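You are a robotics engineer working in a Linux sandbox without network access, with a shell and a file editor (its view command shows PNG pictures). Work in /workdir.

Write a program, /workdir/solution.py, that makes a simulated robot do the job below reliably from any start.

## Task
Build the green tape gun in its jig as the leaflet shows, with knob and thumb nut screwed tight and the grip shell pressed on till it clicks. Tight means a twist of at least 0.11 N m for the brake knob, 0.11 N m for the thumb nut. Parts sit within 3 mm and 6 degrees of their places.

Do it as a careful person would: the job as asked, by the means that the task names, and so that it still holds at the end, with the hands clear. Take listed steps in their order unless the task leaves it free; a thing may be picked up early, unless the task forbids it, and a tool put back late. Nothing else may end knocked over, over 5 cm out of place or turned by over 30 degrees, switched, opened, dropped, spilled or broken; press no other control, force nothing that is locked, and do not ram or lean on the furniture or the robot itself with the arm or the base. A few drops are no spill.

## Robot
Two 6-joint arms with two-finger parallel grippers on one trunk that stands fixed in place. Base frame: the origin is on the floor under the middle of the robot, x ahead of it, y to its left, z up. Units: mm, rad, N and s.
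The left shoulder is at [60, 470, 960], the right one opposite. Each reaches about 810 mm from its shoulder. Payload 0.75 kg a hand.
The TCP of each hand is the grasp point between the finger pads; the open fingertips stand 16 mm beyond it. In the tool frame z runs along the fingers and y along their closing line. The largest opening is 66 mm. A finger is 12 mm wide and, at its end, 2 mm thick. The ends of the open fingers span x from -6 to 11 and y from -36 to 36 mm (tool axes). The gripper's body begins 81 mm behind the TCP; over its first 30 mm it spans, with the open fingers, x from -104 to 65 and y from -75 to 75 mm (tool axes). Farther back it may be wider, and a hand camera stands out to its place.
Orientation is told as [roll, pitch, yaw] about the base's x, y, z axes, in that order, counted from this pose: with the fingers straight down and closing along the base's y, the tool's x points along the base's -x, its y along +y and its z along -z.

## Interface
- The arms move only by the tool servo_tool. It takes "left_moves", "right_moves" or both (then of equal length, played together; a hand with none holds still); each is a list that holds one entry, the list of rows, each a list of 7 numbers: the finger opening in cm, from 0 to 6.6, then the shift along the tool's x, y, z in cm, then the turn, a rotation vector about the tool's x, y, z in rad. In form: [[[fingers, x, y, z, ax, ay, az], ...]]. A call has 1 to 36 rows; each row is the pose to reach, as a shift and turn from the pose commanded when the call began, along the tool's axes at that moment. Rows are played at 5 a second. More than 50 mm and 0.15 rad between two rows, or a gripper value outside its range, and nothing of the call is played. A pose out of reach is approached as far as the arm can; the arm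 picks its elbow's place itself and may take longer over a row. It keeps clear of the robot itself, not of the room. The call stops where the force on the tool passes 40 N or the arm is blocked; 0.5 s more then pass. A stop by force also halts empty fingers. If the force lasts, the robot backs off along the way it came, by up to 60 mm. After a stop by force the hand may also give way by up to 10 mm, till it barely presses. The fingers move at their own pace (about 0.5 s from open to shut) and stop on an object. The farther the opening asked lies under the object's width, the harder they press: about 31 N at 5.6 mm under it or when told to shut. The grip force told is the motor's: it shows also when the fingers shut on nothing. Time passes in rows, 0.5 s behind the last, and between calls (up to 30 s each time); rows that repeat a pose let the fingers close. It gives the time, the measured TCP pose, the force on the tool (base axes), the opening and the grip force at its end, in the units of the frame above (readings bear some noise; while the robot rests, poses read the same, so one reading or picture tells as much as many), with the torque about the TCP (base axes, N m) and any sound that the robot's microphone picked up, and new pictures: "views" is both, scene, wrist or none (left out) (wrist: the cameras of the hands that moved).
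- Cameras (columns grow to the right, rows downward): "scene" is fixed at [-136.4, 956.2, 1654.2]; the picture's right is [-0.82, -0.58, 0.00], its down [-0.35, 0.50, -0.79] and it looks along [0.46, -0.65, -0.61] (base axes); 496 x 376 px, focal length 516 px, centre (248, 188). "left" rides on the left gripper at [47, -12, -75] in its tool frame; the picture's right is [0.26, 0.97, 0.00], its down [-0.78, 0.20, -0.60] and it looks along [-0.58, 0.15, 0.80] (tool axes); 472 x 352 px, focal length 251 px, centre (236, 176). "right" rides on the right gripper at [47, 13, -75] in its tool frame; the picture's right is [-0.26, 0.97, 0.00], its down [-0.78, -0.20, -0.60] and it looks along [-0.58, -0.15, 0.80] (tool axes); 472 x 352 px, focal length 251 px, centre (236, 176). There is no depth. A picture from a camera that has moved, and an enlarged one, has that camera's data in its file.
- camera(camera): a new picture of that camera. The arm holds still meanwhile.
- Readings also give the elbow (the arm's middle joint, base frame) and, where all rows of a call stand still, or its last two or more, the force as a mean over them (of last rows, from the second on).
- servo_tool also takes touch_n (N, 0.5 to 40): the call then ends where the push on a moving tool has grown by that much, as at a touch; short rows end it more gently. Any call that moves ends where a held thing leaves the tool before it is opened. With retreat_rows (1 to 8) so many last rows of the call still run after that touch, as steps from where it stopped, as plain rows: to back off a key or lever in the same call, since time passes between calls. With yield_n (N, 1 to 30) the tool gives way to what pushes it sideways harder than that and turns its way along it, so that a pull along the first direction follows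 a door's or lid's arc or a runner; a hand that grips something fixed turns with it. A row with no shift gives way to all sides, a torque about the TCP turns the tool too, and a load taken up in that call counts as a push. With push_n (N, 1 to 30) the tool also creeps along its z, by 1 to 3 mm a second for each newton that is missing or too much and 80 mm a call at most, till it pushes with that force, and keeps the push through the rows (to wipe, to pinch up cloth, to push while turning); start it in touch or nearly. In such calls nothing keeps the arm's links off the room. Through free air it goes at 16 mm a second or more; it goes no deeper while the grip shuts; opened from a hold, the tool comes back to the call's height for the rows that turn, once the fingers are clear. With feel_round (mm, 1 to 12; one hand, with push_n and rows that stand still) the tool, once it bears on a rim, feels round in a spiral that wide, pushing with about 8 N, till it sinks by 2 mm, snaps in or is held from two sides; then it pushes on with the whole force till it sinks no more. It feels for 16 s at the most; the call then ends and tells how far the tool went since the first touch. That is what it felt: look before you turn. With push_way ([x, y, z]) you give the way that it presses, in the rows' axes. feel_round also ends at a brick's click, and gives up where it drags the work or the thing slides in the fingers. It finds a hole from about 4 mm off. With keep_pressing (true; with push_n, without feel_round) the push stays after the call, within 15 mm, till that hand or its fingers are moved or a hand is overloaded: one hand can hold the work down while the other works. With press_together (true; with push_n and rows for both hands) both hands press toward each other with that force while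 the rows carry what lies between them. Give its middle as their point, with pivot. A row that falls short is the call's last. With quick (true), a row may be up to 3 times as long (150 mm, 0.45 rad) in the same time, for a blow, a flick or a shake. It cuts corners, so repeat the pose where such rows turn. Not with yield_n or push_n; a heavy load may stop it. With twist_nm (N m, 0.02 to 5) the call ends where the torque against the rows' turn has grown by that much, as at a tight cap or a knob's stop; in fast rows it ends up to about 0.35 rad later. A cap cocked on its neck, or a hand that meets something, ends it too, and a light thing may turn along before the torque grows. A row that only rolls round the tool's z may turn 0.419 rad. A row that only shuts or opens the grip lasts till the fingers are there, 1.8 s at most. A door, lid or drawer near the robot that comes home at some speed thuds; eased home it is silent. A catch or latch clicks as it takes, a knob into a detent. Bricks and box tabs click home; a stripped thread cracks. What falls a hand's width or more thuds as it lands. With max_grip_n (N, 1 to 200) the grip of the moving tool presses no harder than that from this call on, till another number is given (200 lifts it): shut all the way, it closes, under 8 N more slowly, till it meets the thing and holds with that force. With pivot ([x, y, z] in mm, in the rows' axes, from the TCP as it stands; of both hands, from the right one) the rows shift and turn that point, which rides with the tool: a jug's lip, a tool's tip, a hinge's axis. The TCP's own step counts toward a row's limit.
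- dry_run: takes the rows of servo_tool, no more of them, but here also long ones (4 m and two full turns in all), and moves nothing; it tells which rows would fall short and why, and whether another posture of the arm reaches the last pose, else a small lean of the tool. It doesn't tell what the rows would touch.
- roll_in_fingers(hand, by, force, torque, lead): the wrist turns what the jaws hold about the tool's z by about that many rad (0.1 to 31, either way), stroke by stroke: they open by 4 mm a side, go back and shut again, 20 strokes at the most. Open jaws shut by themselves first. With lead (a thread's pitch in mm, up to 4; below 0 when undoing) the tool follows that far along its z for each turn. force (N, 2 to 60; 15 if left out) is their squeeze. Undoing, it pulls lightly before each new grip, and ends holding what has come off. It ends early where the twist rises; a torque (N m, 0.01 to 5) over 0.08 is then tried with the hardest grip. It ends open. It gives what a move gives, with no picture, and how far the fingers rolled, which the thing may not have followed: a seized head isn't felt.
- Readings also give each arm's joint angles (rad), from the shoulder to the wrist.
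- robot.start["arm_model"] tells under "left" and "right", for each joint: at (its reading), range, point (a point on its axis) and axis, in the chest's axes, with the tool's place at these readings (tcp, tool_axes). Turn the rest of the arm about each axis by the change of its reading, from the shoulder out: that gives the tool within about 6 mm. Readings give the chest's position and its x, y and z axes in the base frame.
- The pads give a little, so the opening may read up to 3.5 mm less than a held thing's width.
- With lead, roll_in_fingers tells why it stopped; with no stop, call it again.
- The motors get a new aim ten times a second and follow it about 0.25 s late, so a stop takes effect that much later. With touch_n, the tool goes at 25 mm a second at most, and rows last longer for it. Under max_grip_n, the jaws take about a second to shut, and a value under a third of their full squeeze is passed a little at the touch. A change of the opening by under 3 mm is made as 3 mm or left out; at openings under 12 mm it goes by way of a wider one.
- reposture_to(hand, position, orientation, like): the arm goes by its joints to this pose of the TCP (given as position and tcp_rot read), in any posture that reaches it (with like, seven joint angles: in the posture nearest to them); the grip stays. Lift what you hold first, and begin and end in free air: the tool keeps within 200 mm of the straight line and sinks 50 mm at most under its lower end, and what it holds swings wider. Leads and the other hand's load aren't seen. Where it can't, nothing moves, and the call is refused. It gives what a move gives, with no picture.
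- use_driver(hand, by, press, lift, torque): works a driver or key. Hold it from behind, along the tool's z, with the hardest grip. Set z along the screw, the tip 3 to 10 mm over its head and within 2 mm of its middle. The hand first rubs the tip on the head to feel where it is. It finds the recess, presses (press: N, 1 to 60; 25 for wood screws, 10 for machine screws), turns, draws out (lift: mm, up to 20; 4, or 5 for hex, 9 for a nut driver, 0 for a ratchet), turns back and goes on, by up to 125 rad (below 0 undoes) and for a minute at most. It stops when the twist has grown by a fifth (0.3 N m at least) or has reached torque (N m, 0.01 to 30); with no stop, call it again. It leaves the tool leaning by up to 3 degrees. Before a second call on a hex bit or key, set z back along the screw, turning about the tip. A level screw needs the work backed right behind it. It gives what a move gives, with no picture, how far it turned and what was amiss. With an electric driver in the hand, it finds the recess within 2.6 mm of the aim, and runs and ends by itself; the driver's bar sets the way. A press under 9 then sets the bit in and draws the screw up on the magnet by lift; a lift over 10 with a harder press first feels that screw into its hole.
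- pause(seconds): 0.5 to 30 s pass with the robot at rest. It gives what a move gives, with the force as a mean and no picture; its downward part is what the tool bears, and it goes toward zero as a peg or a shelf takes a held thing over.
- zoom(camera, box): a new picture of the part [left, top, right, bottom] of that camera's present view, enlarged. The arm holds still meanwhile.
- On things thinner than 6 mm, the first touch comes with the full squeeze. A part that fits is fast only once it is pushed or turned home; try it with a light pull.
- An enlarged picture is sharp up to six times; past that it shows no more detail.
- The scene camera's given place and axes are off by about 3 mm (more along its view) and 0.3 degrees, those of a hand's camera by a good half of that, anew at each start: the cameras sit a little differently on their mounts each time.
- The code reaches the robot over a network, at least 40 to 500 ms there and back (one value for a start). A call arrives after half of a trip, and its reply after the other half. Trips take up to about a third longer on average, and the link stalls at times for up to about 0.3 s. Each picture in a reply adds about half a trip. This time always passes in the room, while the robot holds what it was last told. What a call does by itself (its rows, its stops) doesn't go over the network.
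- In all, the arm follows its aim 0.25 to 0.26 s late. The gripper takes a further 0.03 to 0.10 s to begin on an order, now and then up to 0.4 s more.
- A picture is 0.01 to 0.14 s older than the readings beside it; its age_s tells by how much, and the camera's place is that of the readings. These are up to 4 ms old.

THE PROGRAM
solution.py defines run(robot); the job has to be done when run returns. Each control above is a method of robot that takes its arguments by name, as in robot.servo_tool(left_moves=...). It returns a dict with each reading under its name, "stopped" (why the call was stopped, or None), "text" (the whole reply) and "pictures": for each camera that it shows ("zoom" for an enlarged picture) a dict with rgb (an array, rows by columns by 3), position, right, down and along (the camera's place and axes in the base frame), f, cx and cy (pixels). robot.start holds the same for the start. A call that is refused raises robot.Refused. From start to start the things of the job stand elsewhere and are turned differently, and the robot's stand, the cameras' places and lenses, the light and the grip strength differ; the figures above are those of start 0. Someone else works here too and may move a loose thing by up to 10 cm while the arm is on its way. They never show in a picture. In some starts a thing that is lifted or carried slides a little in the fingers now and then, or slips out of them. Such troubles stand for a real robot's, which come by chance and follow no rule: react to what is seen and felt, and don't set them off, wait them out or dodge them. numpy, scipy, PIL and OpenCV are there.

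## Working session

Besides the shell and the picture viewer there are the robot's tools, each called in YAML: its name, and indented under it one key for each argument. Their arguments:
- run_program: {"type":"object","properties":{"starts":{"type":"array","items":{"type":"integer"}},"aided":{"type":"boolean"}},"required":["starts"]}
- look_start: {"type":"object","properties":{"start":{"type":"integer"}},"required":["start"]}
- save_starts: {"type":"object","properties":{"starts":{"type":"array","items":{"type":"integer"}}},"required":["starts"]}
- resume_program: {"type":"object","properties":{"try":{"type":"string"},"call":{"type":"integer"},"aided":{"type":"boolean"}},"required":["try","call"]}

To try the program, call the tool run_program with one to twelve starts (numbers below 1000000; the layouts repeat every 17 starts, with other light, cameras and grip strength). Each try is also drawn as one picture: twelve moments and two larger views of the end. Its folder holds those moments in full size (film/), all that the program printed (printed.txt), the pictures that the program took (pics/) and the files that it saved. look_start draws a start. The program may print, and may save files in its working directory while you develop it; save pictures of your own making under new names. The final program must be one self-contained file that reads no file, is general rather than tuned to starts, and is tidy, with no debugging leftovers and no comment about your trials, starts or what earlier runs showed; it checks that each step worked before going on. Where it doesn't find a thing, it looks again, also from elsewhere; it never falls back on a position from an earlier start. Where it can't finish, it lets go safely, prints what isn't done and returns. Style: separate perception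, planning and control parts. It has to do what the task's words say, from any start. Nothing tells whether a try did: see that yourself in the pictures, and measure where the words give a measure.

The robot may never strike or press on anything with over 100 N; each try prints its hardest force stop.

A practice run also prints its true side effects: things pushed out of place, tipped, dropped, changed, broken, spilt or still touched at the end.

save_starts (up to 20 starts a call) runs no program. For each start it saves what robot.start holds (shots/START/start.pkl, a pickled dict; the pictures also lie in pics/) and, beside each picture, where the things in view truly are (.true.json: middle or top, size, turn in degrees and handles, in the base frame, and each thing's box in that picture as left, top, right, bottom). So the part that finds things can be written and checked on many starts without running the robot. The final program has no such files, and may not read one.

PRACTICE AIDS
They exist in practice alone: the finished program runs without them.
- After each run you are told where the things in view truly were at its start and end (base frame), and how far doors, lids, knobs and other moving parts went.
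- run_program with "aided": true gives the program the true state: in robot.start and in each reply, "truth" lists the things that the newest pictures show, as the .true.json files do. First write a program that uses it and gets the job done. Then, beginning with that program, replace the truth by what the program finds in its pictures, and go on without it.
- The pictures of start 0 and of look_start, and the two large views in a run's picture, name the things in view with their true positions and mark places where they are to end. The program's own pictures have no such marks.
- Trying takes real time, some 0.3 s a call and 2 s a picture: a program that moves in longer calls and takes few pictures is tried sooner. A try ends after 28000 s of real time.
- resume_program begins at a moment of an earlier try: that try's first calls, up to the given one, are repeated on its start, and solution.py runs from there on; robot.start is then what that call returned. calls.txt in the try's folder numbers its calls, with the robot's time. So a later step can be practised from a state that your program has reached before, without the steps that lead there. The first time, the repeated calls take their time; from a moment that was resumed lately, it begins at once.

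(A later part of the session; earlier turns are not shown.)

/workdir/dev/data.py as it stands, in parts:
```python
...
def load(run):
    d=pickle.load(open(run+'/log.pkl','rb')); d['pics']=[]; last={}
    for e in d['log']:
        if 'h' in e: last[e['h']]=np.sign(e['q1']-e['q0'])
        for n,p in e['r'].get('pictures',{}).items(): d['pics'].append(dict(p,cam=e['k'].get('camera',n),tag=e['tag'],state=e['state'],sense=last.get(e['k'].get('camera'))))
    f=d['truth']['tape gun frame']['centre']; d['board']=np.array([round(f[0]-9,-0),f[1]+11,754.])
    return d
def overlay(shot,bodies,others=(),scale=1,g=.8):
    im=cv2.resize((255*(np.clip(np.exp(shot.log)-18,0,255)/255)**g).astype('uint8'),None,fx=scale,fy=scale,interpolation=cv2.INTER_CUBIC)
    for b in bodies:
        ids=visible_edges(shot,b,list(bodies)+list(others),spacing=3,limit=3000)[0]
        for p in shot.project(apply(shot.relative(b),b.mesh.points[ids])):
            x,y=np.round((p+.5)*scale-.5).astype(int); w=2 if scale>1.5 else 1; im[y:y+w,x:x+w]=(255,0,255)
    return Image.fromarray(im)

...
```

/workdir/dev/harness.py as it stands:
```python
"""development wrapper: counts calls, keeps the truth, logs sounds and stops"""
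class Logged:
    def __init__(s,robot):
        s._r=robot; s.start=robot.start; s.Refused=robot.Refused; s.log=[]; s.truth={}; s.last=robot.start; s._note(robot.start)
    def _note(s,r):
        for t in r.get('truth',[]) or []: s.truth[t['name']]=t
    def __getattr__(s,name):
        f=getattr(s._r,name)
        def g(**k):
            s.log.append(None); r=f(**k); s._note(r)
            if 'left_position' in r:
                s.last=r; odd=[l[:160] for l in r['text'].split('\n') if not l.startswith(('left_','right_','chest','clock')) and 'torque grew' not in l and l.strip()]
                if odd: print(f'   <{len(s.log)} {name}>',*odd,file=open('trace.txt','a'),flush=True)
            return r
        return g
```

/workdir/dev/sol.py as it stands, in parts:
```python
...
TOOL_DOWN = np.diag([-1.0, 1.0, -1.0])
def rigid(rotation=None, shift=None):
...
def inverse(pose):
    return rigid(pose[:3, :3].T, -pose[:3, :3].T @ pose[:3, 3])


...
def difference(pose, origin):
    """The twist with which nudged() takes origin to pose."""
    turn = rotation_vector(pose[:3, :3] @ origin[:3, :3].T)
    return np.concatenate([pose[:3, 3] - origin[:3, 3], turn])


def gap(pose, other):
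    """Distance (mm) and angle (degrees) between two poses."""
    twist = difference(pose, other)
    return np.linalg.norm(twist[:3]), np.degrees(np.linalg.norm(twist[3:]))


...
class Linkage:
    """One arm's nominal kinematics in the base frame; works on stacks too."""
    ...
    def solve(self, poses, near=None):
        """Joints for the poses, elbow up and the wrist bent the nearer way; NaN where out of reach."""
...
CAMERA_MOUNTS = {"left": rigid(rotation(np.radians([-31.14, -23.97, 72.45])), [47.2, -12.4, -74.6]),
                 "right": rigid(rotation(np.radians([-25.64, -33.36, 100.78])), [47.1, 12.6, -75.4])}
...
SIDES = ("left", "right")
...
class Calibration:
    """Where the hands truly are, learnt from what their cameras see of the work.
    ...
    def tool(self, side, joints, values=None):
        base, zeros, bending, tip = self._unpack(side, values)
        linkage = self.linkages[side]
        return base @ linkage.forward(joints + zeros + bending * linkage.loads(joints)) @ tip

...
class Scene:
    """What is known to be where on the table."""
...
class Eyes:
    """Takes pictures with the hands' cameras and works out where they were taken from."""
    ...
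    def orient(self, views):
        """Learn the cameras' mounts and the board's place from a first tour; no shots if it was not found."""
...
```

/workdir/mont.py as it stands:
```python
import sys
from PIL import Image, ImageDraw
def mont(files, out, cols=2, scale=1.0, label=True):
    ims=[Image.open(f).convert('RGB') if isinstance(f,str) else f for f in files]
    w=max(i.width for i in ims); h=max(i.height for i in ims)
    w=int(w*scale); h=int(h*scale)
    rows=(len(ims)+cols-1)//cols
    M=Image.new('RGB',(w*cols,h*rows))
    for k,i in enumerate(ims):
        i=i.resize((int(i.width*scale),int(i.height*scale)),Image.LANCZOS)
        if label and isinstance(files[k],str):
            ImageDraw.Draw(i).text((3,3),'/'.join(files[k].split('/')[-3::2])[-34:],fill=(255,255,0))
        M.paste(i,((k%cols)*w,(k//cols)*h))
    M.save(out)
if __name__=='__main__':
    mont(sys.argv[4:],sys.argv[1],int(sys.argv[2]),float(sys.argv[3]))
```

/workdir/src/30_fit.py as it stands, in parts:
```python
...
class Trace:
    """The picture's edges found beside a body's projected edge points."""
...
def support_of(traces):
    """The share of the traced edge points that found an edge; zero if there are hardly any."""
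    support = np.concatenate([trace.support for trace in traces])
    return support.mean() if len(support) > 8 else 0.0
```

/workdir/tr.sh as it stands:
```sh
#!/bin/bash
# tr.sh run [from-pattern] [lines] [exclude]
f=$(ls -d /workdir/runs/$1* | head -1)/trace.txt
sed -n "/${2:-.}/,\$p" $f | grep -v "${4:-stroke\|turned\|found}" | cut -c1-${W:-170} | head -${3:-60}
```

```bash
cd /workdir; W=160 ./tr.sh 022_start9 . 45; echo ------; W=170 ./tr.sh 022_start13 'checkpoint shell' 70
```

```text
   <3 servo_tool> left joints allow a turn about the tool's z of: [1.745, -4.189]
   <5 servo_tool> left joints allow a turn about the tool's z of: [1.745, -4.189]
   <7 servo_tool> left joints allow a turn about the tool's z of: [3.142, -2.793]
   <9 servo_tool> left joints allow a turn about the tool's z of: [4.363, -1.571]
   <11 servo_tool> left joints allow a turn about the tool's z of: [3.316, -2.618]
   <13 servo_tool> left joints allow a turn about the tool's z of: [2.618, -3.316]
   <15 servo_tool> left joints allow a turn about the tool's z of: [3.142, -2.793]
   <16 servo_tool> right joints allow a turn about the tool's z of: [4.189, -1.745]
   <18 servo_tool> right joints allow a turn about the tool's z of: [4.189, -1.745]
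   <20 servo_tool> right joints allow a turn about the tool's z of: [2.793, -3.142]
   <22 servo_tool> right joints allow a turn about the tool's z of: [1.571, -4.363]
   <24 servo_tool> right joints allow a turn about the tool's z of: [2.618, -3.316]
   <26 servo_tool> right joints allow a turn about the tool's z of: [3.316, -2.618]
   <28 servo_tool> right joints allow a turn about the tool's z of: [2.793, -3.142]
== checkpoint washer call 28 cpu 45
   <29 servo_tool> left joints allow a turn about the tool's z of: [4.887, -1.222]
[31 83s] lying washer v1 sup 0.68 sc 6.7 [-77.7 177.1  12.2] tilt 0 ([-75, 175, 11], 0, -90) n2
   <32 servo_tool> left joints allow a turn about the tool's z of: [4.887, -1.047]
   <33 servo_tool> left joints allow a turn about the tool's z of: [4.887, -1.047]
[33 88s] at grasp washer left [0.1 1.2 0.1]
   <34 servo_tool> left joints allow a turn about the tool's z of: [4.887, -1.047]
   <35 servo_tool> left joints allow a turn about the tool's z of: [4.887, -1.047]
[35 90s] shut washer 33.4 34
   <36 servo_tool> left joints allow a turn about the tool's z of: [4.712, -1.222]
[38 93s] held washer v2 sup 0.69 sc 3.9 [-72.3 178.7  50.1] tilt 2 ([-75, 174, 50], 0, -90) n2 in [ 0.4  0.3 16.3] w 33.4
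[38 93s] move washer left seat
   <39 servo_tool> left joints allow a turn about the tool's z of: [2.793, -3.142]
   <40 servo_tool> left joints allow a turn about the tool's z of: [2.793, -3.142]
   <41 servo_tool> right joints allow a turn about the tool's z of: [4.363, -1.745]
   <42 servo_tool> right joints allow a turn about the tool's z of: [4.538, -1.571]
[46 112s] held washer v3 sup 0.46 sc 2.1 [44.2 77.8 85.2] tilt 1 ([39, 78, 81], 3, -151) n4 in [ 1.4 -0.  15.2] w 33.4
[46 112s] line up washer [ 1.  -2.3 -0.2] 1.2
   <47 servo_tool> left joints allow a turn about the tool's z of: [2.793, -3.142]
   <48 servo_tool> left joints allow a turn about the tool's z of: [2.793, -3.142]
   <49 servo_tool> left joints allow a turn about the tool's z of: [2.793, -3.142]
   <50 servo_tool> left joints allow a turn about the tool's z of: [2.793, -3.142]
   <51 servo_tool> left joints allow a turn about the tool's z of: [2.793, -3.142]
[51 123s] lower washer 0 [ 0.9 -0.8  4.8] [-2.2  2.4  4.1]
   <52 servo_tool> left joints allow a turn about the tool's z of: [2.793, -3.142]
   <53 servo_tool> left joints allow a turn about the tool's z of: [2.793, -3.142]
[53 125s] lower washer 3 [ 0.3 -1.2  4.5] [ 1.8 -1.3  5.8]
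   <54 servo_tool> left joints allow a turn about the tool's z of: [2.793, -3.142]
[54 127s] lower washer 6 [-0.5  0.9  1.8] [ 3.6 -2.8  8. ]
   <55 servo_tool> left joints allow a turn about the tool's z of: [2.793, -3.142]
[59 128s] held washer v4 sup 0.68 sc 2.6 [41.5 77.9 77.3] tilt 30 ([41, 78, 77], 30, -148) n4 in [ 1.6 -0.1 12. ] w 33.4
------
== checkpoint shell call 681 cpu 140
   <682 servo_tool> left joints allow a turn about the tool's z of: [3.142, -2.793]
   <683 servo_tool> left joints allow a turn about the tool's z of: [3.142, -2.793]
   <684 servo_tool> right joints allow a turn about the tool's z of: [4.538, -1.396]
[686 1557s] lying shell v60 sup 0.71 sc 6.2 [ 113.  -318.6    7.4] tilt 1 ([111, -325, 7], 0, -110) n2
   <687 servo_tool> right joints allow a turn about the tool's z of: [4.538, -1.396]
[688 1561s] lying shell v61 sup 0.75 sc 5.4 [ 113.1 -319.7    7.8] tilt 4 ([111, -325, 7], 0, -110) n1
   <689 servo_tool> right joints allow a turn about the tool's z of: [4.538, -1.396]
   <690 servo_tool> right joints allow a turn about the tool's z of: [4.538, -1.396]
[690 1565s] at grasp shell right [0.1 0.9 0.1]
   <691 servo_tool> right joints allow a turn about the tool's z of: [4.538, -1.396]
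   <692 servo_tool> right joints allow a turn about the tool's z of: [4.538, -1.396]
[692 1567s] shut shell 32.6 33
   <693 servo_tool> right joints allow a turn about the tool's z of: [4.538, -1.571]
[694 1569s] held shell v62 sup 0.53 sc 0.8 [ 115.6 -317.8   44.8] tilt 6 ([111, -327, 45], 1, -110) n1 in [-0.1 -1.  14.8] w 32.6
[694 1569s] move shell right seat
   <695 servo_tool> right joints allow a turn about the tool's z of: [4.363, -1.571]
   <696 servo_tool> right joints allow a turn about the tool's z of: [4.538, -1.571]
   <697 servo_tool> left joints allow a turn about the tool's z of: [4.014, -2.094]
[700 1580s] held shell v63 sup 0.61 sc 3.6 [ 41.5 -82.6  43.5] tilt 6 ([40, -83, 43], 5, -89) n3 in [ 2.4 -0.3 10.8] w 32.6
[700 1580s] line up shell [-1.4  9.8  1.6] 5.9
   <701 servo_tool> right joints allow a turn about the tool's z of: [4.363, -1.571]
   <702 servo_tool> right joints allow a turn about the tool's z of: [4.363, -1.571]
   <703 servo_tool> right joints allow a turn about the tool's z of: [4.363, -1.571]
[706 1587s] held shell v64 sup 0.64 sc 3.6 [ 41.9 -72.6  47.5] tilt 1 ([41, -74, 47], 0, -90) n3 in [ 2.  -0.5 11.2] w 32.6
[706 1587s] line up shell [-0.6 -0.3 -2.4] 1.5
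   <707 servo_tool> right joints allow a turn about the tool's z of: [4.363, -1.571]
   <708 servo_tool> right joints allow a turn about the tool's z of: [4.363, -1.571]
   <709 servo_tool> right joints allow a turn about the tool's z of: [4.363, -1.571]
[709 1594s] lower shell 0 [-0.5  0.4  2.8] [-3.8 -2.5  4.6]
   <710 servo_tool> right joints allow a turn about the tool's z of: [4.363, -1.571]
   <711 servo_tool> right joints allow a turn about the tool's z of: [4.363, -1.571]
[711 1596s] lower shell 3 [-0.3  0.5  2.5] [3.9 1.2 6.6]
   <712 servo_tool> right joints allow a turn about the tool's z of: [4.363, -1.571]
[715 1597s] held shell v65 sup 0.65 sc 3.8 [ 40.9 -72.1  37.7] tilt 1 ([40, -74, 37], 1, -91) n3 in [ 2.3 -0.3 11. ] w 32.6
   <716 servo_tool> right joints allow a turn about the tool's z of: [4.363, -1.571]
[716 1600s] lower shell 0 [0.2 0.9 3.5] [-8.5 -4.5  3.3]
   <717 servo_tool> right joints allow a turn about the tool's z of: [4.363, -1.571]
   <718 servo_tool> right joints allow a turn about the tool's z of: [4.363, -1.571]
[718 1602s] lower shell 3 [0.1 0.7 3.5] [-0.5  0.1  8.1]
   <719 servo_tool> right joints allow a turn about the tool's z of: [4.363, -1.571]
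   <720 servo_tool> right joints allow a turn about the tool's z of: [4.363, -1.571]
[720 1605s] lower shell 6 [0.1 0.6 3.4] [8.  3.2 9.4]
   <721 servo_tool> right joints allow a turn about the tool's z of: [4.363, -1.571]
   <722 servo_tool> right joints allow a turn about the tool's z of: [4.363, -1.571]
[722 1607s] lower shell 9 [0.3 0.8 3.2] [ 0.3  1.  12.8]
   <723 servo_tool> right joints allow a turn about the tool's z of: [4.363, -1.571]
   <724 servo_tool> right joints allow a turn about the tool's z of: [4.363, -1.571]
   <725 servo_tool> right joints allow a turn about the tool's z of: [4.363, -1.571]
   <726 servo_tool> right joints allow a turn about the tool's z of: [4.363, -1.571]
   <727 servo_tool> right joints allow a turn about the tool's z of: [4.363, -1.571]
[730 1613s] seated shell v66 sup 0.56 sc 4.2 [ 41.2 -72.6  36.8] tilt 1 ([40, -74, 37], 0, -91) n3
   <731 servo_tool> left joints allow a turn about the tool's z of: [3.142, -2.793]
   <732 servo_tool> right joints allow a turn about the tool's z of: [2.269, -3.84]
   <733 servo_tool> right joints allow a turn about the tool's z of: [1.571, -4.363]
   <734 servo_tool> right joints allow a turn about the tool's z of: [1.745, -4.363]
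   <735 servo_tool> right joints allow a turn about the tool's z of: [1.745, -4.363]
   <736 servo_tool> right joints allow a turn about the tool's z of: [1.745, -4.363]
[736 1633s] touch shell [4.4 2.2 8.9] [-0.7  0.4  2.2]
   <737 servo_tool> right joints allow a turn about the tool's z of: [1.745, -4.363]
[737 1634s] pushed shell 4 [4.9 1.6 8.3] [-0.6  0.8  7.9]
   <738 servo_tool> right joints allow a turn about the tool's z of: [1.745, -4.363]
[738 1636s] pushed shell 8 [5.4 1.3 8.3] [-0.3 -0.6 12.9]
   <739 servo_tool> right joints allow a turn about the tool's z of: [1.571, -4.363]
[739 1638s] pushed shell 12 [6. 1. 8.] [ 0.5  0.3 17. ]
   <740 servo_tool> right joints allow a turn about the tool's z of: [1.571, -4.363] heard: snap
[740 1639s] pushed shell 16 [6.5 0.4 6.9] [ 2.   1.  21.3]
   <741 servo_tool> right joints allow a turn about the tool's z of: [1.571, -4.363]
[741 1641s] pushed shell 20 [7.8 0.3 6.8] [ 0.8  0.4 26.8]
   <742 servo_tool> right joints allow a turn about the tool's z of: [1.571, -4.363]
```

View /workdir/runs/022_start2/film.png

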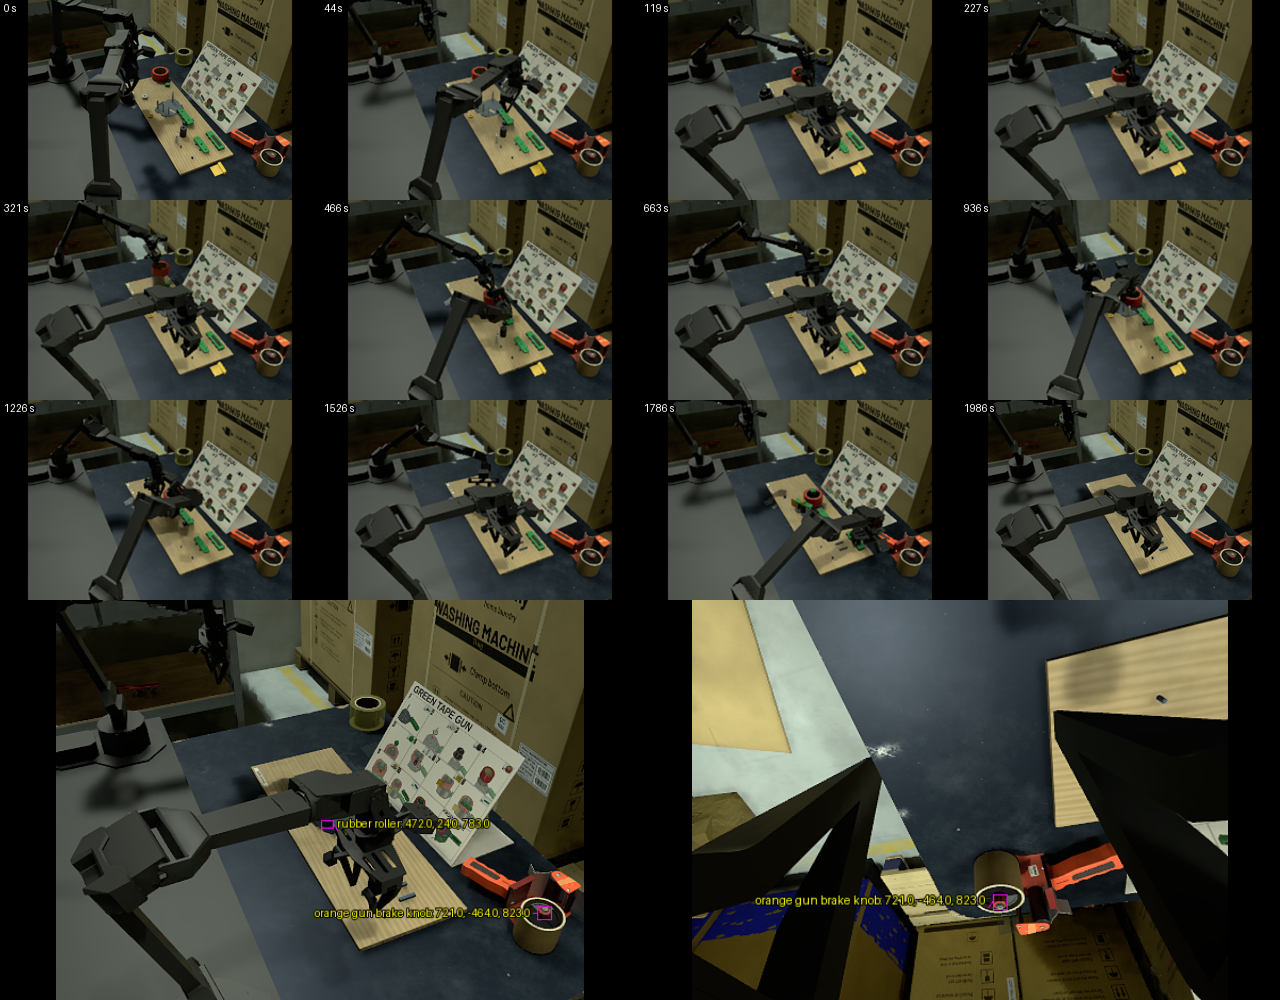

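```bash
cd /workdir; sed -i "s/if not l.startswith(('left_'/if 'joints allow' not in l and not l.startswith(('left_'/" dev/harness.py; for f in runs/022*/trace.txt; do sed -i -E "s/ (left|right) joints allow a turn about the tool's z of: \[[^]]*\]//; /^   <[0-9]+ [a-z_]+>$/d" $f; done; W=150 ./tr.sh 022_start13 '741 1641' 60; grep -h '^   <' runs/022*/trace.txt | cut -c1-190
```

```text
[741 1641s] pushed shell 20 [7.8 0.3 6.8] [ 0.8  0.4 26.8]
[742 1642s] pushed shell 24 [ 9.2 -0.3  6.9] [-2.4 -1.2 28.5]
[743 1644s] pushed shell 28 [10.6 -0.8  6.6] [ 2.6  0.1 35.5]
[744 1645s] pushed shell 32 [12.3 -1.2  6.8] [ 4.4  1.2 39.2]
[750 1654s] touch shell [5.  1.7 7.7] [-2.8 -0.7  2.3]
[751 1656s] pushed shell 4 [5.  1.5 7.3] [1.1 0.4 8.7]
[752 1657s] pushed shell 8 [5.9 1.8 7.1] [ 3.6  0.8 12.4]
[753 1659s] pushed shell 12 [6.2 1.7 7. ] [ 3.   0.8 15.6]
[754 1660s] pushed shell 16 [7.  1.5 7. ] [ 1.2 -0.4 22.1]
[755 1662s] pushed shell 20 [9.2 0.7 6.7] [ 5.6  1.8 25.5]
[756 1664s] pushed shell 24 [10.6  0.4  6.5] [ 2.2 -0.3 31.8]
[757 1665s] pushed shell 28 [12.2 -0.   6.6] [ 1.2  0.3 34.5]
[758 1667s] pushed shell 32 [12.8 -0.9  4.8] [ 0.3  0.5 38.8]
[764 1676s] touch shell [2.5 1.3 4.6] [-1.2 -0.8  1. ]
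[765 1678s] pushed shell 4 [2.6 1.  4.3] [1.  1.3 9.4]
[766 1679s] pushed shell 8 [2.8 0.9 4.2] [ 1.7  0.3 11.9]
[767 1681s] pushed shell 12 [3.2 0.7 4.2] [ 1.3 -0.2 16.5]
[768 1682s] pushed shell 16 [3.3 0.6 4.1] [ 3.5  1.3 20.3]
[769 1684s] pushed shell 20 [3.4 0.6 3.9] [ 2.2  0.1 25.3]
[770 1685s] pushed shell 24 [3.6 0.4 3.9] [ 3.6  2.3 29.3]
[771 1687s] pushed shell 28 [4.  0.3 3.6] [ 1.7  1.3 34.8]
[772 1689s] pushed shell 32 [4.5 0.2 3.4] [ 0.9  0.9 39. ]
[779 1698s] seated shell v67 sup 0.33 sc -1.5 [ 42.7 -72.5  32.6] tilt 5 ([37, -76, 36], 0, -94) n3
!! shell: not seen on its post
[810 1773s] lying shell v68 sup 0.79 sc 9.1 [ 21.2 -77.5  35.3] tilt 3 ([37, -76, 36], 0, -94) n2
[813 1783s] lying shell v69 sup 0.74 sc 5.6 [ 21.8 -77.3  35.7] tilt 5 ([37, -76, 36], 0, -94) n1
[815 1787s] at grasp shell right [-0.9  1.1 -0.4]
[817 1789s] shut shell 32.6 33
   <818 servo_tool> heard: pop
[819 1791s] held shell v70 sup 0.67 sc 4.1 [ 23.2 -76.4  72.8] tilt 2 ([38, -75, 74], 0, -93) n1 in [ 3.  -0.7 14.4] w 32.6
[819 1791s] move shell right seat
[825 1800s] held shell v71 sup 0.57 sc 2.6 [ 42.2 -76.1  45.1] tilt 1 ([56, -73, 43], 2, -90) n3 in [ 4.2 -0.  13. ] w 32.6
[825 1800s] line up shell [-0.6  3.3  0.1] 1.6
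[832 1810s] held shell v72 sup 0.59 sc 2.9 [ 40.5 -70.6  45.8] tilt 0 ([55, -69, 44], 3, -90) n3 in [ 3.9 -0.3 12.7] w 32.6
[832 1810s] line up shell [ 1.3 -3.  -0.7] 0.2
[837 1815s] held shell v73 sup 0.49 sc 1.9 [ 42.1 -73.8  43. ] tilt 2 ([57, -72, 43], 3, -89) n3 in [ 3.2 -0.4 14.3] w 32.6
[837 1815s] line up shell [-0.6  0.1  2.2] 2.6
[840 1821s] lower shell 0 [ 1.6 -1.4  2. ] [2.5 1.5 1.3]
[843 1821s] held shell v74 sup 0.48 sc 1.3 [ 43.6 -75.1  37.5] tilt 2 ([58, -73, 38], 1, -91) n3 in [ 3.1 -0.5 13.9] w 32.6
[844 1824s] lower shell 0 [ 1.9 -2.5  2.1] [ 5.9  2.9 -0.5]
!! LEFT ['shell'] calls 847 cpu 173
   <213 servo_tool> the left tool went since the first touch: [0.0, -0.1, -1.9]
   <432 servo_tool> the left tool went since the first touch: [-1.2, 2.0, -0.2]
   <598 servo_tool> the right tool went since the first touch: [2.4, 2.6, -4.9] stopped in row 6 (right hand): it sank and bears again, or is held from two sides; the commanded pose is now t
   <740 servo_tool> heard: snap
   <818 servo_tool> heard: pop
   <60 servo_tool> the left tool went since the first touch: [0.3, 2.1, -0.1]
   <106 servo_tool> the left tool went since the first touch: [0.2, 0.9, -56.9]
   <203 servo_tool> the left tool went since the first touch: [0.4, 0.0, -0.9]
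   <760 servo_tool> heard: snap
   <779 servo_tool> stops so far: 1, the hardest at 42 N stopped in row 5 (right hand): the force on the tool passed its limit at 42 N (the readings are from after the stop); the commanded p
   <780 reposture_to> stops so far: 1, the hardest at 42 N
   <781 servo_tool> stops so far: 1, the hardest at 42 N
   <782 servo_tool> stops so far: 1, the hardest at 42 N
   <783 servo_tool> stops so far: 1, the hardest at 42 N
   <784 servo_tool> stops so far: 1, the hardest at 42 N
   <785 servo_tool> stops so far: 1, the hardest at 42 N
   <786 servo_tool> stops so far: 1, the hardest at 42 N
   <787 servo_tool> stops so far: 1, the hardest at 42 N
   <788 servo_tool> stops so far: 1, the hardest at 42 N
   <789 servo_tool> stops so far: 1, the hardest at 42 N
   <790 servo_tool> stops so far: 1, the hardest at 42 N
   <791 servo_tool> stops so far: 1, the hardest at 42 N
   <792 servo_tool> stops so far: 1, the hardest at 42 N
   <793 servo_tool> stops so far: 1, the hardest at 42 N
   <794 servo_tool> stops so far: 1, the hardest at 42 N
   <795 servo_tool> stops so far: 2, the hardest at 42 N stopped in row 5 (right hand): the force on the tool passed its limit at 42 N (the readings are from after the stop); the commanded p
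   <796 reposture_to> stops so far: 2, the hardest at 42 N
   <797 servo_tool> stops so far: 2, the hardest at 42 N
   <798 servo_tool> stops so far: 2, the hardest at 42 N
   <799 servo_tool> stops so far: 2, the hardest at 42 N
   <800 servo_tool> stops so far: 2, the hardest at 42 N
   <805 servo_tool> stops so far: 2, the hardest at 42 N
   <806 servo_tool> stops so far: 2, the hardest at 42 N
   <94 servo_tool> the left tool went since the first touch: [-0.3, -0.4, -56.5] stopped in row 6 (left hand): it sank and bears again, or is held from two sides; the commanded pose is now t
   <138 servo_tool> the left tool went since the first touch: [-1.0, 1.4, -1.3]
   <497 servo_tool> the left tool went since the first touch: [-1.5, 1.3, -0.5]
   <541 servo_tool> the right tool went since the first touch: [1.1, 1.4, -3.8]
   <689 servo_tool> heard: snap
   <692 servo_tool> stops so far: 1, the hardest at 44 N stopped in row 5 (right hand): the force on the tool passed its limit at 44 N (the readings are from after the stop); the commanded p
   <693 reposture_to> stops so far: 1, the hardest at 44 N
   <694 servo_tool> stops so far: 1, the hardest at 44 N
   <695 servo_tool> stops so far: 1, the hardest at 44 N
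   <696 servo_tool> stops so far: 1, the hardest at 44 N
   <697 servo_tool> stops so far: 1, the hardest at 44 N
   <698 servo_tool> stops so far: 1, the hardest at 44 N
   <699 servo_tool> stops so far: 1, the hardest at 44 N
   <700 servo_tool> stops so far: 1, the hardest at 44 N
   <701 servo_tool> stops so far: 1, the hardest at 44 N
   <702 servo_tool> stops so far: 1, the hardest at 44 N
   <703 servo_tool> stops so far: 1, the hardest at 44 N
   <704 servo_tool> stops so far: 1, the hardest at 44 N
   <705 servo_tool> stops so far: 1, the hardest at 44 N
   <706 servo_tool> stops so far: 1, the hardest at 44 N
   <707 servo_tool> stops so far: 2, the hardest at 45 N stopped in row 5 (right hand): the force on the tool passed its limit at 45 N (the readings are from after the stop); the commanded p
   <708 reposture_to> stops so far: 2, the hardest at 45 N
   <709 servo_tool> stops so far: 2, the hardest at 45 N
   <710 servo_tool> stops so far: 2, the hardest at 45 N
   <711 servo_tool> stops so far: 2, the hardest at 45 N
   <712 servo_tool> stops so far: 2, the hardest at 45 N
   <713 servo_tool> stops so far: 2, the hardest at 45 N
   <714 servo_tool> stops so far: 2, the hardest at 45 N
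   <715 servo_tool> stops so far: 2, the hardest at 45 N
   <716 servo_tool> stops so far: 2, the hardest at 45 N
   <717 servo_tool> stops so far: 2, the hardest at 45 N
   <718 servo_tool> stops so far: 2, the hardest at 45 N
   <719 servo_tool> stops so far: 2, the hardest at 45 N
   <720 servo_tool> stops so far: 2, the hardest at 45 N
   <721 servo_tool> stops so far: 2, the hardest at 45 N
   <722 servo_tool> stops so far: 2, the hardest at 45 N
   <723 servo_tool> stops so far: 2, the hardest at 45 N
   <724 servo_tool> stops so far: 3, the hardest at 45 N stopped in row 5 (right hand): the force on the tool passed its limit at 42 N (the readings are from after the stop); the commanded p
   <725 reposture_to> stops so far: 3, the hardest at 45 N
   <726 servo_tool> stops so far: 3, the hardest at 45 N
   <727 servo_tool> stops so far: 3, the hardest at 45 N
   <728 servo_tool> stops so far: 3, the hardest at 45 N
   <729 servo_tool> stops so far: 3, the hardest at 45 N
   <734 servo_tool> stops so far: 3, the hardest at 45 N
   <735 servo_tool> stops so far: 3, the hardest at 45 N
   <60 servo_tool> the left tool went since the first touch: [0.3, -0.1, -51.0]
```

```bash
cd /workdir; W=140 ./tr.sh 022_start9 '59 128s' 40; python3 mont.py /tmp/m.png 4 1 runs/022_start9/v001* runs/022_start9/v002* runs/022_start9/v003*
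```

```text
[59 128s] held washer v4 sup 0.68 sc 2.6 [41.5 77.9 77.3] tilt 30 ([41, 78, 77], 30, -148) n4 in [ 1.6 -0.1 12. ] w 33.4
   <60 servo_tool> the left tool went since the first touch: [0.3, -0.1, -51.0]
[63 141s] held washer v5 sup 0.75 sc 2.3 [45.7 75.6 12.3] tilt 21 ([45, 76, 12], 21, -149) n3 in [ 1.8 -0.2 11.2] w 33.4
!! washer: it did not go onto its post
[65 144s] move washer left
[77 181s] lying washer v6 sup 0.77 sc 8.1 [-35.3 254.6   2.4] tilt 18 ([-31, 255, 2], 0, -152) n2
!! washer: no hand can take it as it seems to lie
[108 250s] lying washer v7 sup 0.79 sc 8.2 [-30.7 256.    1.3] tilt 0 ([-31, 255, 2], 0, -152) n2
[110 254s] at grasp washer left [ 0.1 -0.7 -0.3]
[115 259s] shut washer 33.6 34
[118 261s] held washer v8 sup 0.73 sc 6.4 [-30.5 255.8  40.5] tilt 2 ([-31, 255, 42], 1, -152) n2 in [ 2.3 -0.  15.7] w 33.6
[118 261s] move washer left
!! LEFT ['washer', 'hub', 'roll', 'knob', 'guide', 'rubber', 'wiper', 'cheek', 'nut', 'shell'] calls 123 cpu 69Traceback (most recent call last):
  File "/workdir/mont.py", line 16, in <module>
    mont(sys.argv[4:],sys.argv[1],int(sys.argv[2]),float(sys.argv[3]))
    ~~~~^^^^^^^^^^^^^^^^^^^^^^^^^^^^^^^^^^^^^^^^^^^^^^^^^^^^^^^^^^^^^^
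  File "/workdir/mont.py", line 4, in mont
    ims=[Image.open(f).convert('RGB') if isinstance(f,str) else f for f in files]
         ~~~~~~~~~~^^^
    raise UnidentifiedImageError(msg)
PIL.UnidentifiedImageError: cannot identify image file 'runs/022_start9/v001.pkl'
```

View /tmp/m.png

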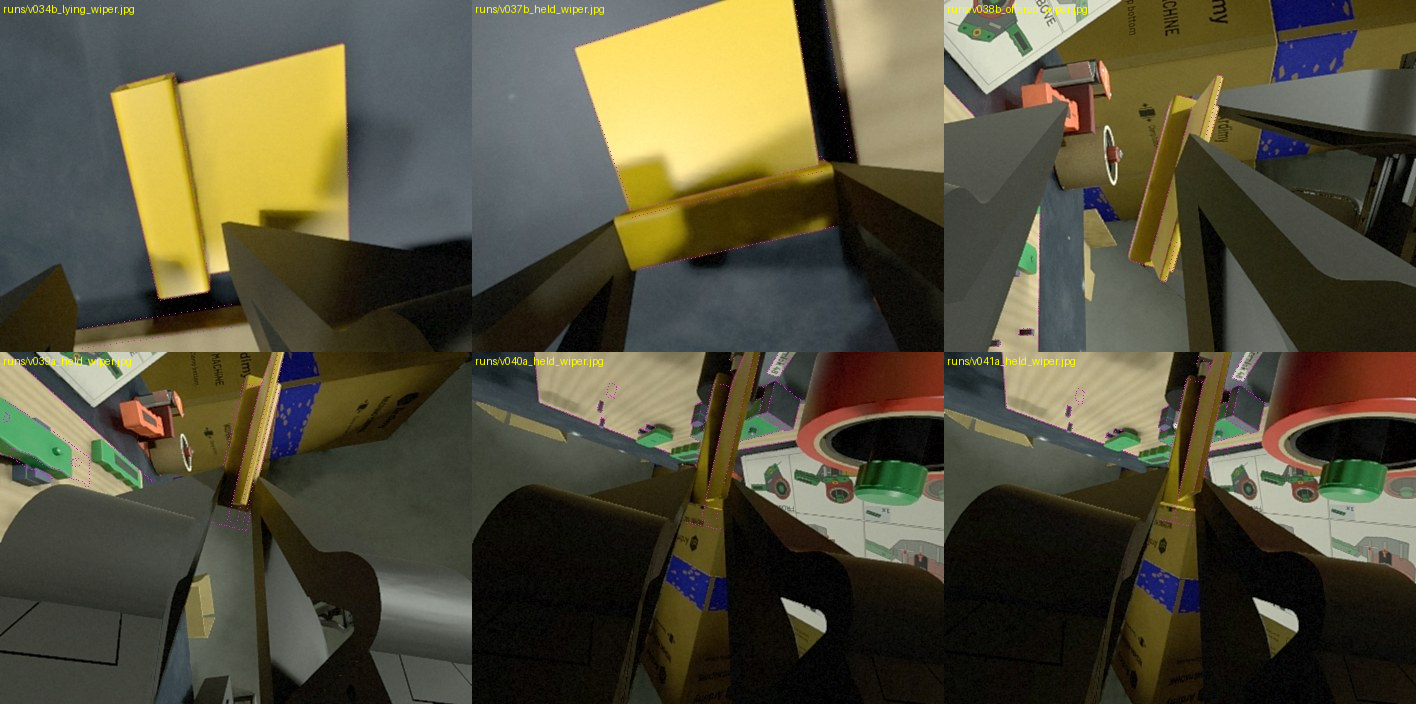

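```bash
cd /workdir; sed -i "s/'joints allow' not in l and/'joints allow' not in l and 'stops so far' not in l and/" dev/harness.py; sed -i -E '/^   <[0-9]+ [a-z_]+> stops so far: [0-9]+, the hardest at [0-9]+ N$/d' runs/022*/trace.txt; for r in 2 6; do grep -E 'touch shell|seated shell|snap|pushed shell (16|32)' runs/022_start$r/trace.txt | cut -c1-130; done; python3 mont.py /tmp/m.png 4 1 runs/022_start9/v00[123]*.jpg
```

```text
[749 1850s] seated shell v71 sup 0.58 sc 6.1 [ 40.9 -73.   36.5] tilt 1 ([39, -72, 37], 0, -91) n4
[756 1879s] touch shell [2.2 3.2 6.8] [1.1 1.3 1. ]
   <760 servo_tool> heard: snap
[760 1887s] pushed shell 16 [-1.9  7.2  5. ] [ 3.   3.2 20.9]
[764 1894s] pushed shell 32 [-5.3 16.6  4.7] [ 3.7  5.1 38.8]
[771 1907s] touch shell [2.7 2.7 5.4] [0.2 1.2 1.2]
[775 1914s] pushed shell 16 [3.  5.2 4.9] [ 2.5  3.8 20.9]
[779 1922s] pushed shell 32 [ 3.7 17.3  5.4] [1.5 1.9 0.5]
[787 1945s] touch shell [3.3 1.7 5.7] [ 2.2  1.  -0.9]
[791 1952s] pushed shell 16 [4.5 1.  4.7] [ 1.3  0.7 20.2]
[795 1960s] pushed shell 32 [11.5 -0.6  5.1] [-2.4 -0.8  2.2]
[804 1972s] seated shell v72 sup 0.67 sc 6.7 [ 40.9 -73.3  35.2] tilt 2 ([39, -73, 36], 0, -91) n4
[677 1681s] seated shell v62 sup 0.71 sc 7.2 [ 43.  -72.9  36.5] tilt 1 ([42, -73, 37], 0, -90) n4
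[684 1708s] touch shell [3.1 2.3 7.1] [-0.7 -0.2  0.1]
[688 1716s] pushed shell 16 [1.7 5.6 5.4] [ 1.4  1.8 19.6]
   <689 servo_tool> heard: snap
[692 1723s] pushed shell 32 [ 0.7 13.2  5.7] [-0.8 -0.9  1.9]
[699 1733s] touch shell [3.5 2.9 5.5] [-1.4 -1.7  1.2]
[703 1740s] pushed shell 16 [4.1 5.5 4.8] [ 1.1  0.6 21.2]
[707 1747s] pushed shell 32 [ 4.7 13.5  5.5] [-0.6 -0.8  2. ]
[716 1770s] touch shell [3.3 1.3 5.6] [ 0.6 -0.2  0.9]
[720 1777s] pushed shell 16 [ 7.4 -0.   4.9] [ 0.8  0.3 22.3]
[724 1784s] pushed shell 32 [13.1 -2.3  5.6] [0.8 0.6 1. ]
[733 1794s] seated shell v63 sup 0.53 sc 5.9 [ 42.8 -73.   34.3] tilt 5 ([42, -73, 36], 0, -90) n4
```

View /tmp/m.png

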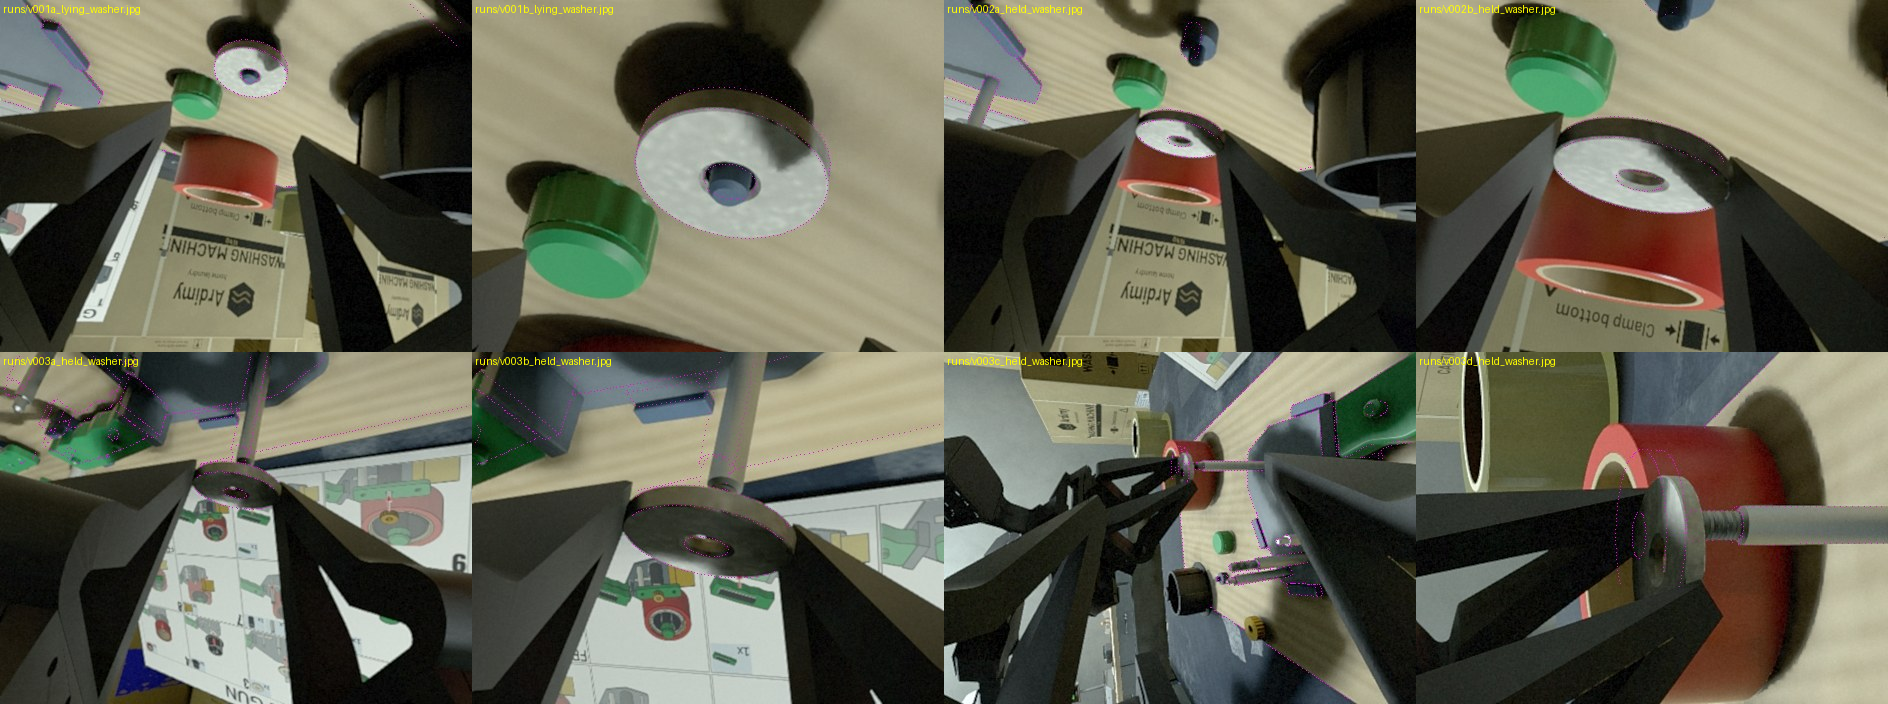

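```bash
cd /workdir; ls runs/022_start9/pics | head -40 | tr '\n' ' '; cat runs/022_start9/pics/$(ls runs/022_start9/pics | grep json | sed -n 8p) | head -c 900; echo; cd dev; cat > r1.py <<'E'
import os; os.chdir('/tmp')
from drive import *
for run in sys.argv[1:]:
  for part in ('washer','shell'):
    f=f'/workdir/runs/{run}/cp_{part}.pkl'
    if not os.path.exists(f): continue
    s=pickle.load(open(f,'rb'))[0]; C=s.calibration
    print(run,part,len(C.sightings),'mounts',[(difference(C.mounts[h].pose,CAMERA_MOUNTS[h])*[1,1,1,57.3,57.3,57.3]).round(1).tolist() for h in SIDES])
    print('   values',C.values.round(1).tolist())
    print('   res',' '.join(f"{h[0]}{g[0]:.1f}/{g[1]:.1f}" for h,j,p,w in C.sightings[:60] for g in [gap(C.tool(h,j)@C.mounts[h].pose,p)]))
E
python3 r1.py 022_start9 022_start13
```

```text
000_left.json 000_left.png 000_right.json 000_right.png 000_scene.json 000_scene.png 005_left.json 005_left.png 007_left.json 007_left.png 010_left.json 010_left.png 012_left.json 012_left.png 015_left.json 015_left.png 017_left.json 017_left.png 021_right.json 021_right.png 024_right.json 024_right.png 026_right.json 026_right.png 029_right.json 029_right.png 031_right.json 031_right.png 034_right.json 034_right.png 038_left.json 038_left.png 039_zoom.json 039_zoom.png 046_left.json 046_left.png 047_zoom.json 047_zoom.png 054_left.json 054_left.png {"position": [304.9, 136.9, 1081.7], "right": [0.268, 0.9624, 0.0461], "down": [0.853, -0.2593, 0.4528], "along": [0.4477, -0.082, -0.8904], "f": 250.8, "cx": 236.0, "cy": 176.0, "age_s": 0.04}
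022_start9 washer 12 mounts [[0.0, 0.7, -0.8, 0.3, -0.1, -0.3], [0.7, -1.0, 2.3, -0.1, 0.2, 0.0]]
   values [-0.4, 0.5, -0.6, -0.1, -0.8, -0.0, -1.4, -0.2, 0.8, 1.7, -0.5, -0.6, -0.0, 0.1, 0.4, -0.1, -0.3, -0.0, 0.9, 0.5, 0.5, -1.8, 0.3, 0.3, 1.8, 0.1, -1.4, -0.0, 0.2, 0.1, -0.2, 0.1, -0.0, 0.6, 0.5, -0.5]
   res r1.8/0.2 r2.9/0.5 r1.2/0.2 r2.1/0.2 r5.5/0.7 r3.6/0.5 l0.9/0.2 l2.6/0.2 l10.3/1.6 l7.3/0.9 l3.4/0.3 l5.9/0.4
022_start13 washer 12 mounts [[-0.8, 0.9, 1.5, 0.2, 0.2, -0.3], [-1.6, -1.0, 1.7, -0.1, 0.0, -0.0]]
   values [-0.1, 0.5, -0.3, -0.6, -0.9, -0.0, 0.8, -0.2, 0.3, -1.0, -0.9, -0.5, -0.0, 0.4, 0.2, -0.1, -0.1, -0.0, 0.3, 0.1, 0.2, -0.6, 0.4, -0.2, 0.4, 0.0, -1.1, -0.0, -0.1, -0.2, 0.1, 0.0, -0.0, 0.2, 0.4, -0.1]
   res r1.7/0.2 r0.7/0.2 r0.7/0.1 r2.1/0.3 r1.6/0.2 r0.9/0.2 l1.1/0.1 l2.5/0.1 l1.3/0.3 l23.4/2.7 l0.5/0.1 l3.8/0.4
022_start13 shell 102 mounts [[-0.8, 0.9, 1.5, 0.2, 0.2, -0.3], [-1.6, -1.0, 1.7, -0.1, 0.0, -0.0]]
   values [-0.2, 0.4, 0.2, -0.6, -0.4, -0.2, 0.9, 0.2, -0.7, -1.0, -0.4, -0.5, 0.0, 0.1, 0.2, 0.4, -0.7, 0.0, 0.3, 0.1, -1.0, -0.4, -0.7, 0.3, 0.4, 0.3, -0.9, 0.0, 0.4, -0.8, 0.4, -0.2, 0.0, -0.2, -0.2, 0.6]
   res r3.3/0.3 r3.3/0.4 r1.2/0.2 r1.8/0.4 r2.8/0.4 r4.2/0.4 l1.4/0.2 l4.3/0.2 l1.9/0.3 l24.2/2.8 l0.5/0.1 l5.4/0.3 l1.7/0.1 l1.7/0.1 l1.7/0.6 r1.2/0.2 l2.3/0.3 r1.3/0.3 l1.6/0.1 r1.6/0.4 l2.6/0.5 r1.9/0.5 l1.9/0.7 r0.5/0.1 l2.1/0.5 r0.9/0.2 l2.9/0.6 r2.2/0.2 r1.0/0.2 r1.4/0.1 r1.7/0.1 r1.9/0.2 l3.1/0.5 l2.2/0.8 l3.4/0.3 r1.6/0.7 l7.9/0.9 r2.0/0.7 l7.0/0.7 r2.3/0.8 l3.2/0.5 r2.7/0.9 l4.5/0.7 l3.8/0.5 r1.5/0.2 r1.8/0.1 r2.0/0.1 r3.2/0.3 l2.7/0.2 r2.1/0.1 l2.0/0.3 r1.3/0.2 l1.5/0.4 r2.3/0.2 r1.5/0.2 l1.4/0.3 l3.6/0.7 r1.7/0.2 l2.1/0.6 r1.2/0.2
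```

```bash
cd /workdir/dev; cat > replay.py <<'E'
from data import *
import json,os
def pictures(run):
    """(side, picture, joints) for every wide hand picture of a run, and zooms as (None, picture, None)"""
    n=int(run.split('start')[1]); d=f'/workdir/runs/{run}/pics/'
    st=pickle.load(open(f'/workdir/shots/{n%17}/start.pkl','rb')); out=[]
    def cam(j): return rigid(np.array([j['right'],j['down'],j['along']]).T,j['position'])
    def ortho(p): u,_,v=np.linalg.svd(p[:3,:3]); return rigid(u@v,p[:3,3])
    L={h:Linkage(h,st) for h in SIDES}; M={}
    for h in SIDES:
        tool=rigid(Rotation.from_euler('xyz',st[h+'_tcp_rot']).as_matrix()@TOOL_DOWN,st[h+'_position']); M[h]=inverse(tool)@ortho(cam(st['pictures'][h]))
    for f in sorted(os.listdir(d),key=lambda f:(int(f.split('_')[0]),f)):
        if not f.endswith('.json') or f.startswith('000'): continue
        j=json.load(open(d+f)); h=f[:-5].split('_')[1]; j['rgb']=np.array(Image.open(d+f[:-4]+'png').convert('RGB'))
        out.append((h,j,L[h].solve(ortho(cam(j))@inverse(M[h]))) if h in SIDES else (None,j,None))
    return st,out
def bearings(run):
    st,P=pictures(run); C=Calibration(st); S=Scene(); E=Eyes(None,C,S)
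    views=[(h,p,q,66.1) for h,p,q in P[:12]]
    return E,P,E.orient(views)
if __name__=='__main__':
    E,P,shots=bearings(sys.argv[1]); C=E.calibration
    print([f"{h[0]}{g[0]:.1f}/{g[1]:.1f}" for h,j,p,w in C.sightings for g in [gap(C.tool(h,j)@C.mounts[h].pose,p)]])
    for s in shots: print(round(support_of([Trace(s,b,E.scene.fixed,3) for b in E.scene.fixed]),2),end=' ')
    mont([overlay(s,E.scene.fixed) for s in shots[:6]],'/tmp/m.png',3,1)
E
OMP_NUM_THREADS=1 python3 replay.py 022_start9
```

```text
['r1.9/0.1', 'r3.4/0.6', 'r1.0/0.3', 'r1.4/0.1', 'r4.6/0.8', 'r3.4/0.6', 'l1.1/0.2', 'l2.6/0.3', 'l10.1/1.6', 'l8.9/1.1', 'l3.6/0.4', 'l5.7/0.4']
0.7 0.73 0.67 0.62 0.73 0.77 0.75 0.73 0.77 0.77 0.74 0.78 
```

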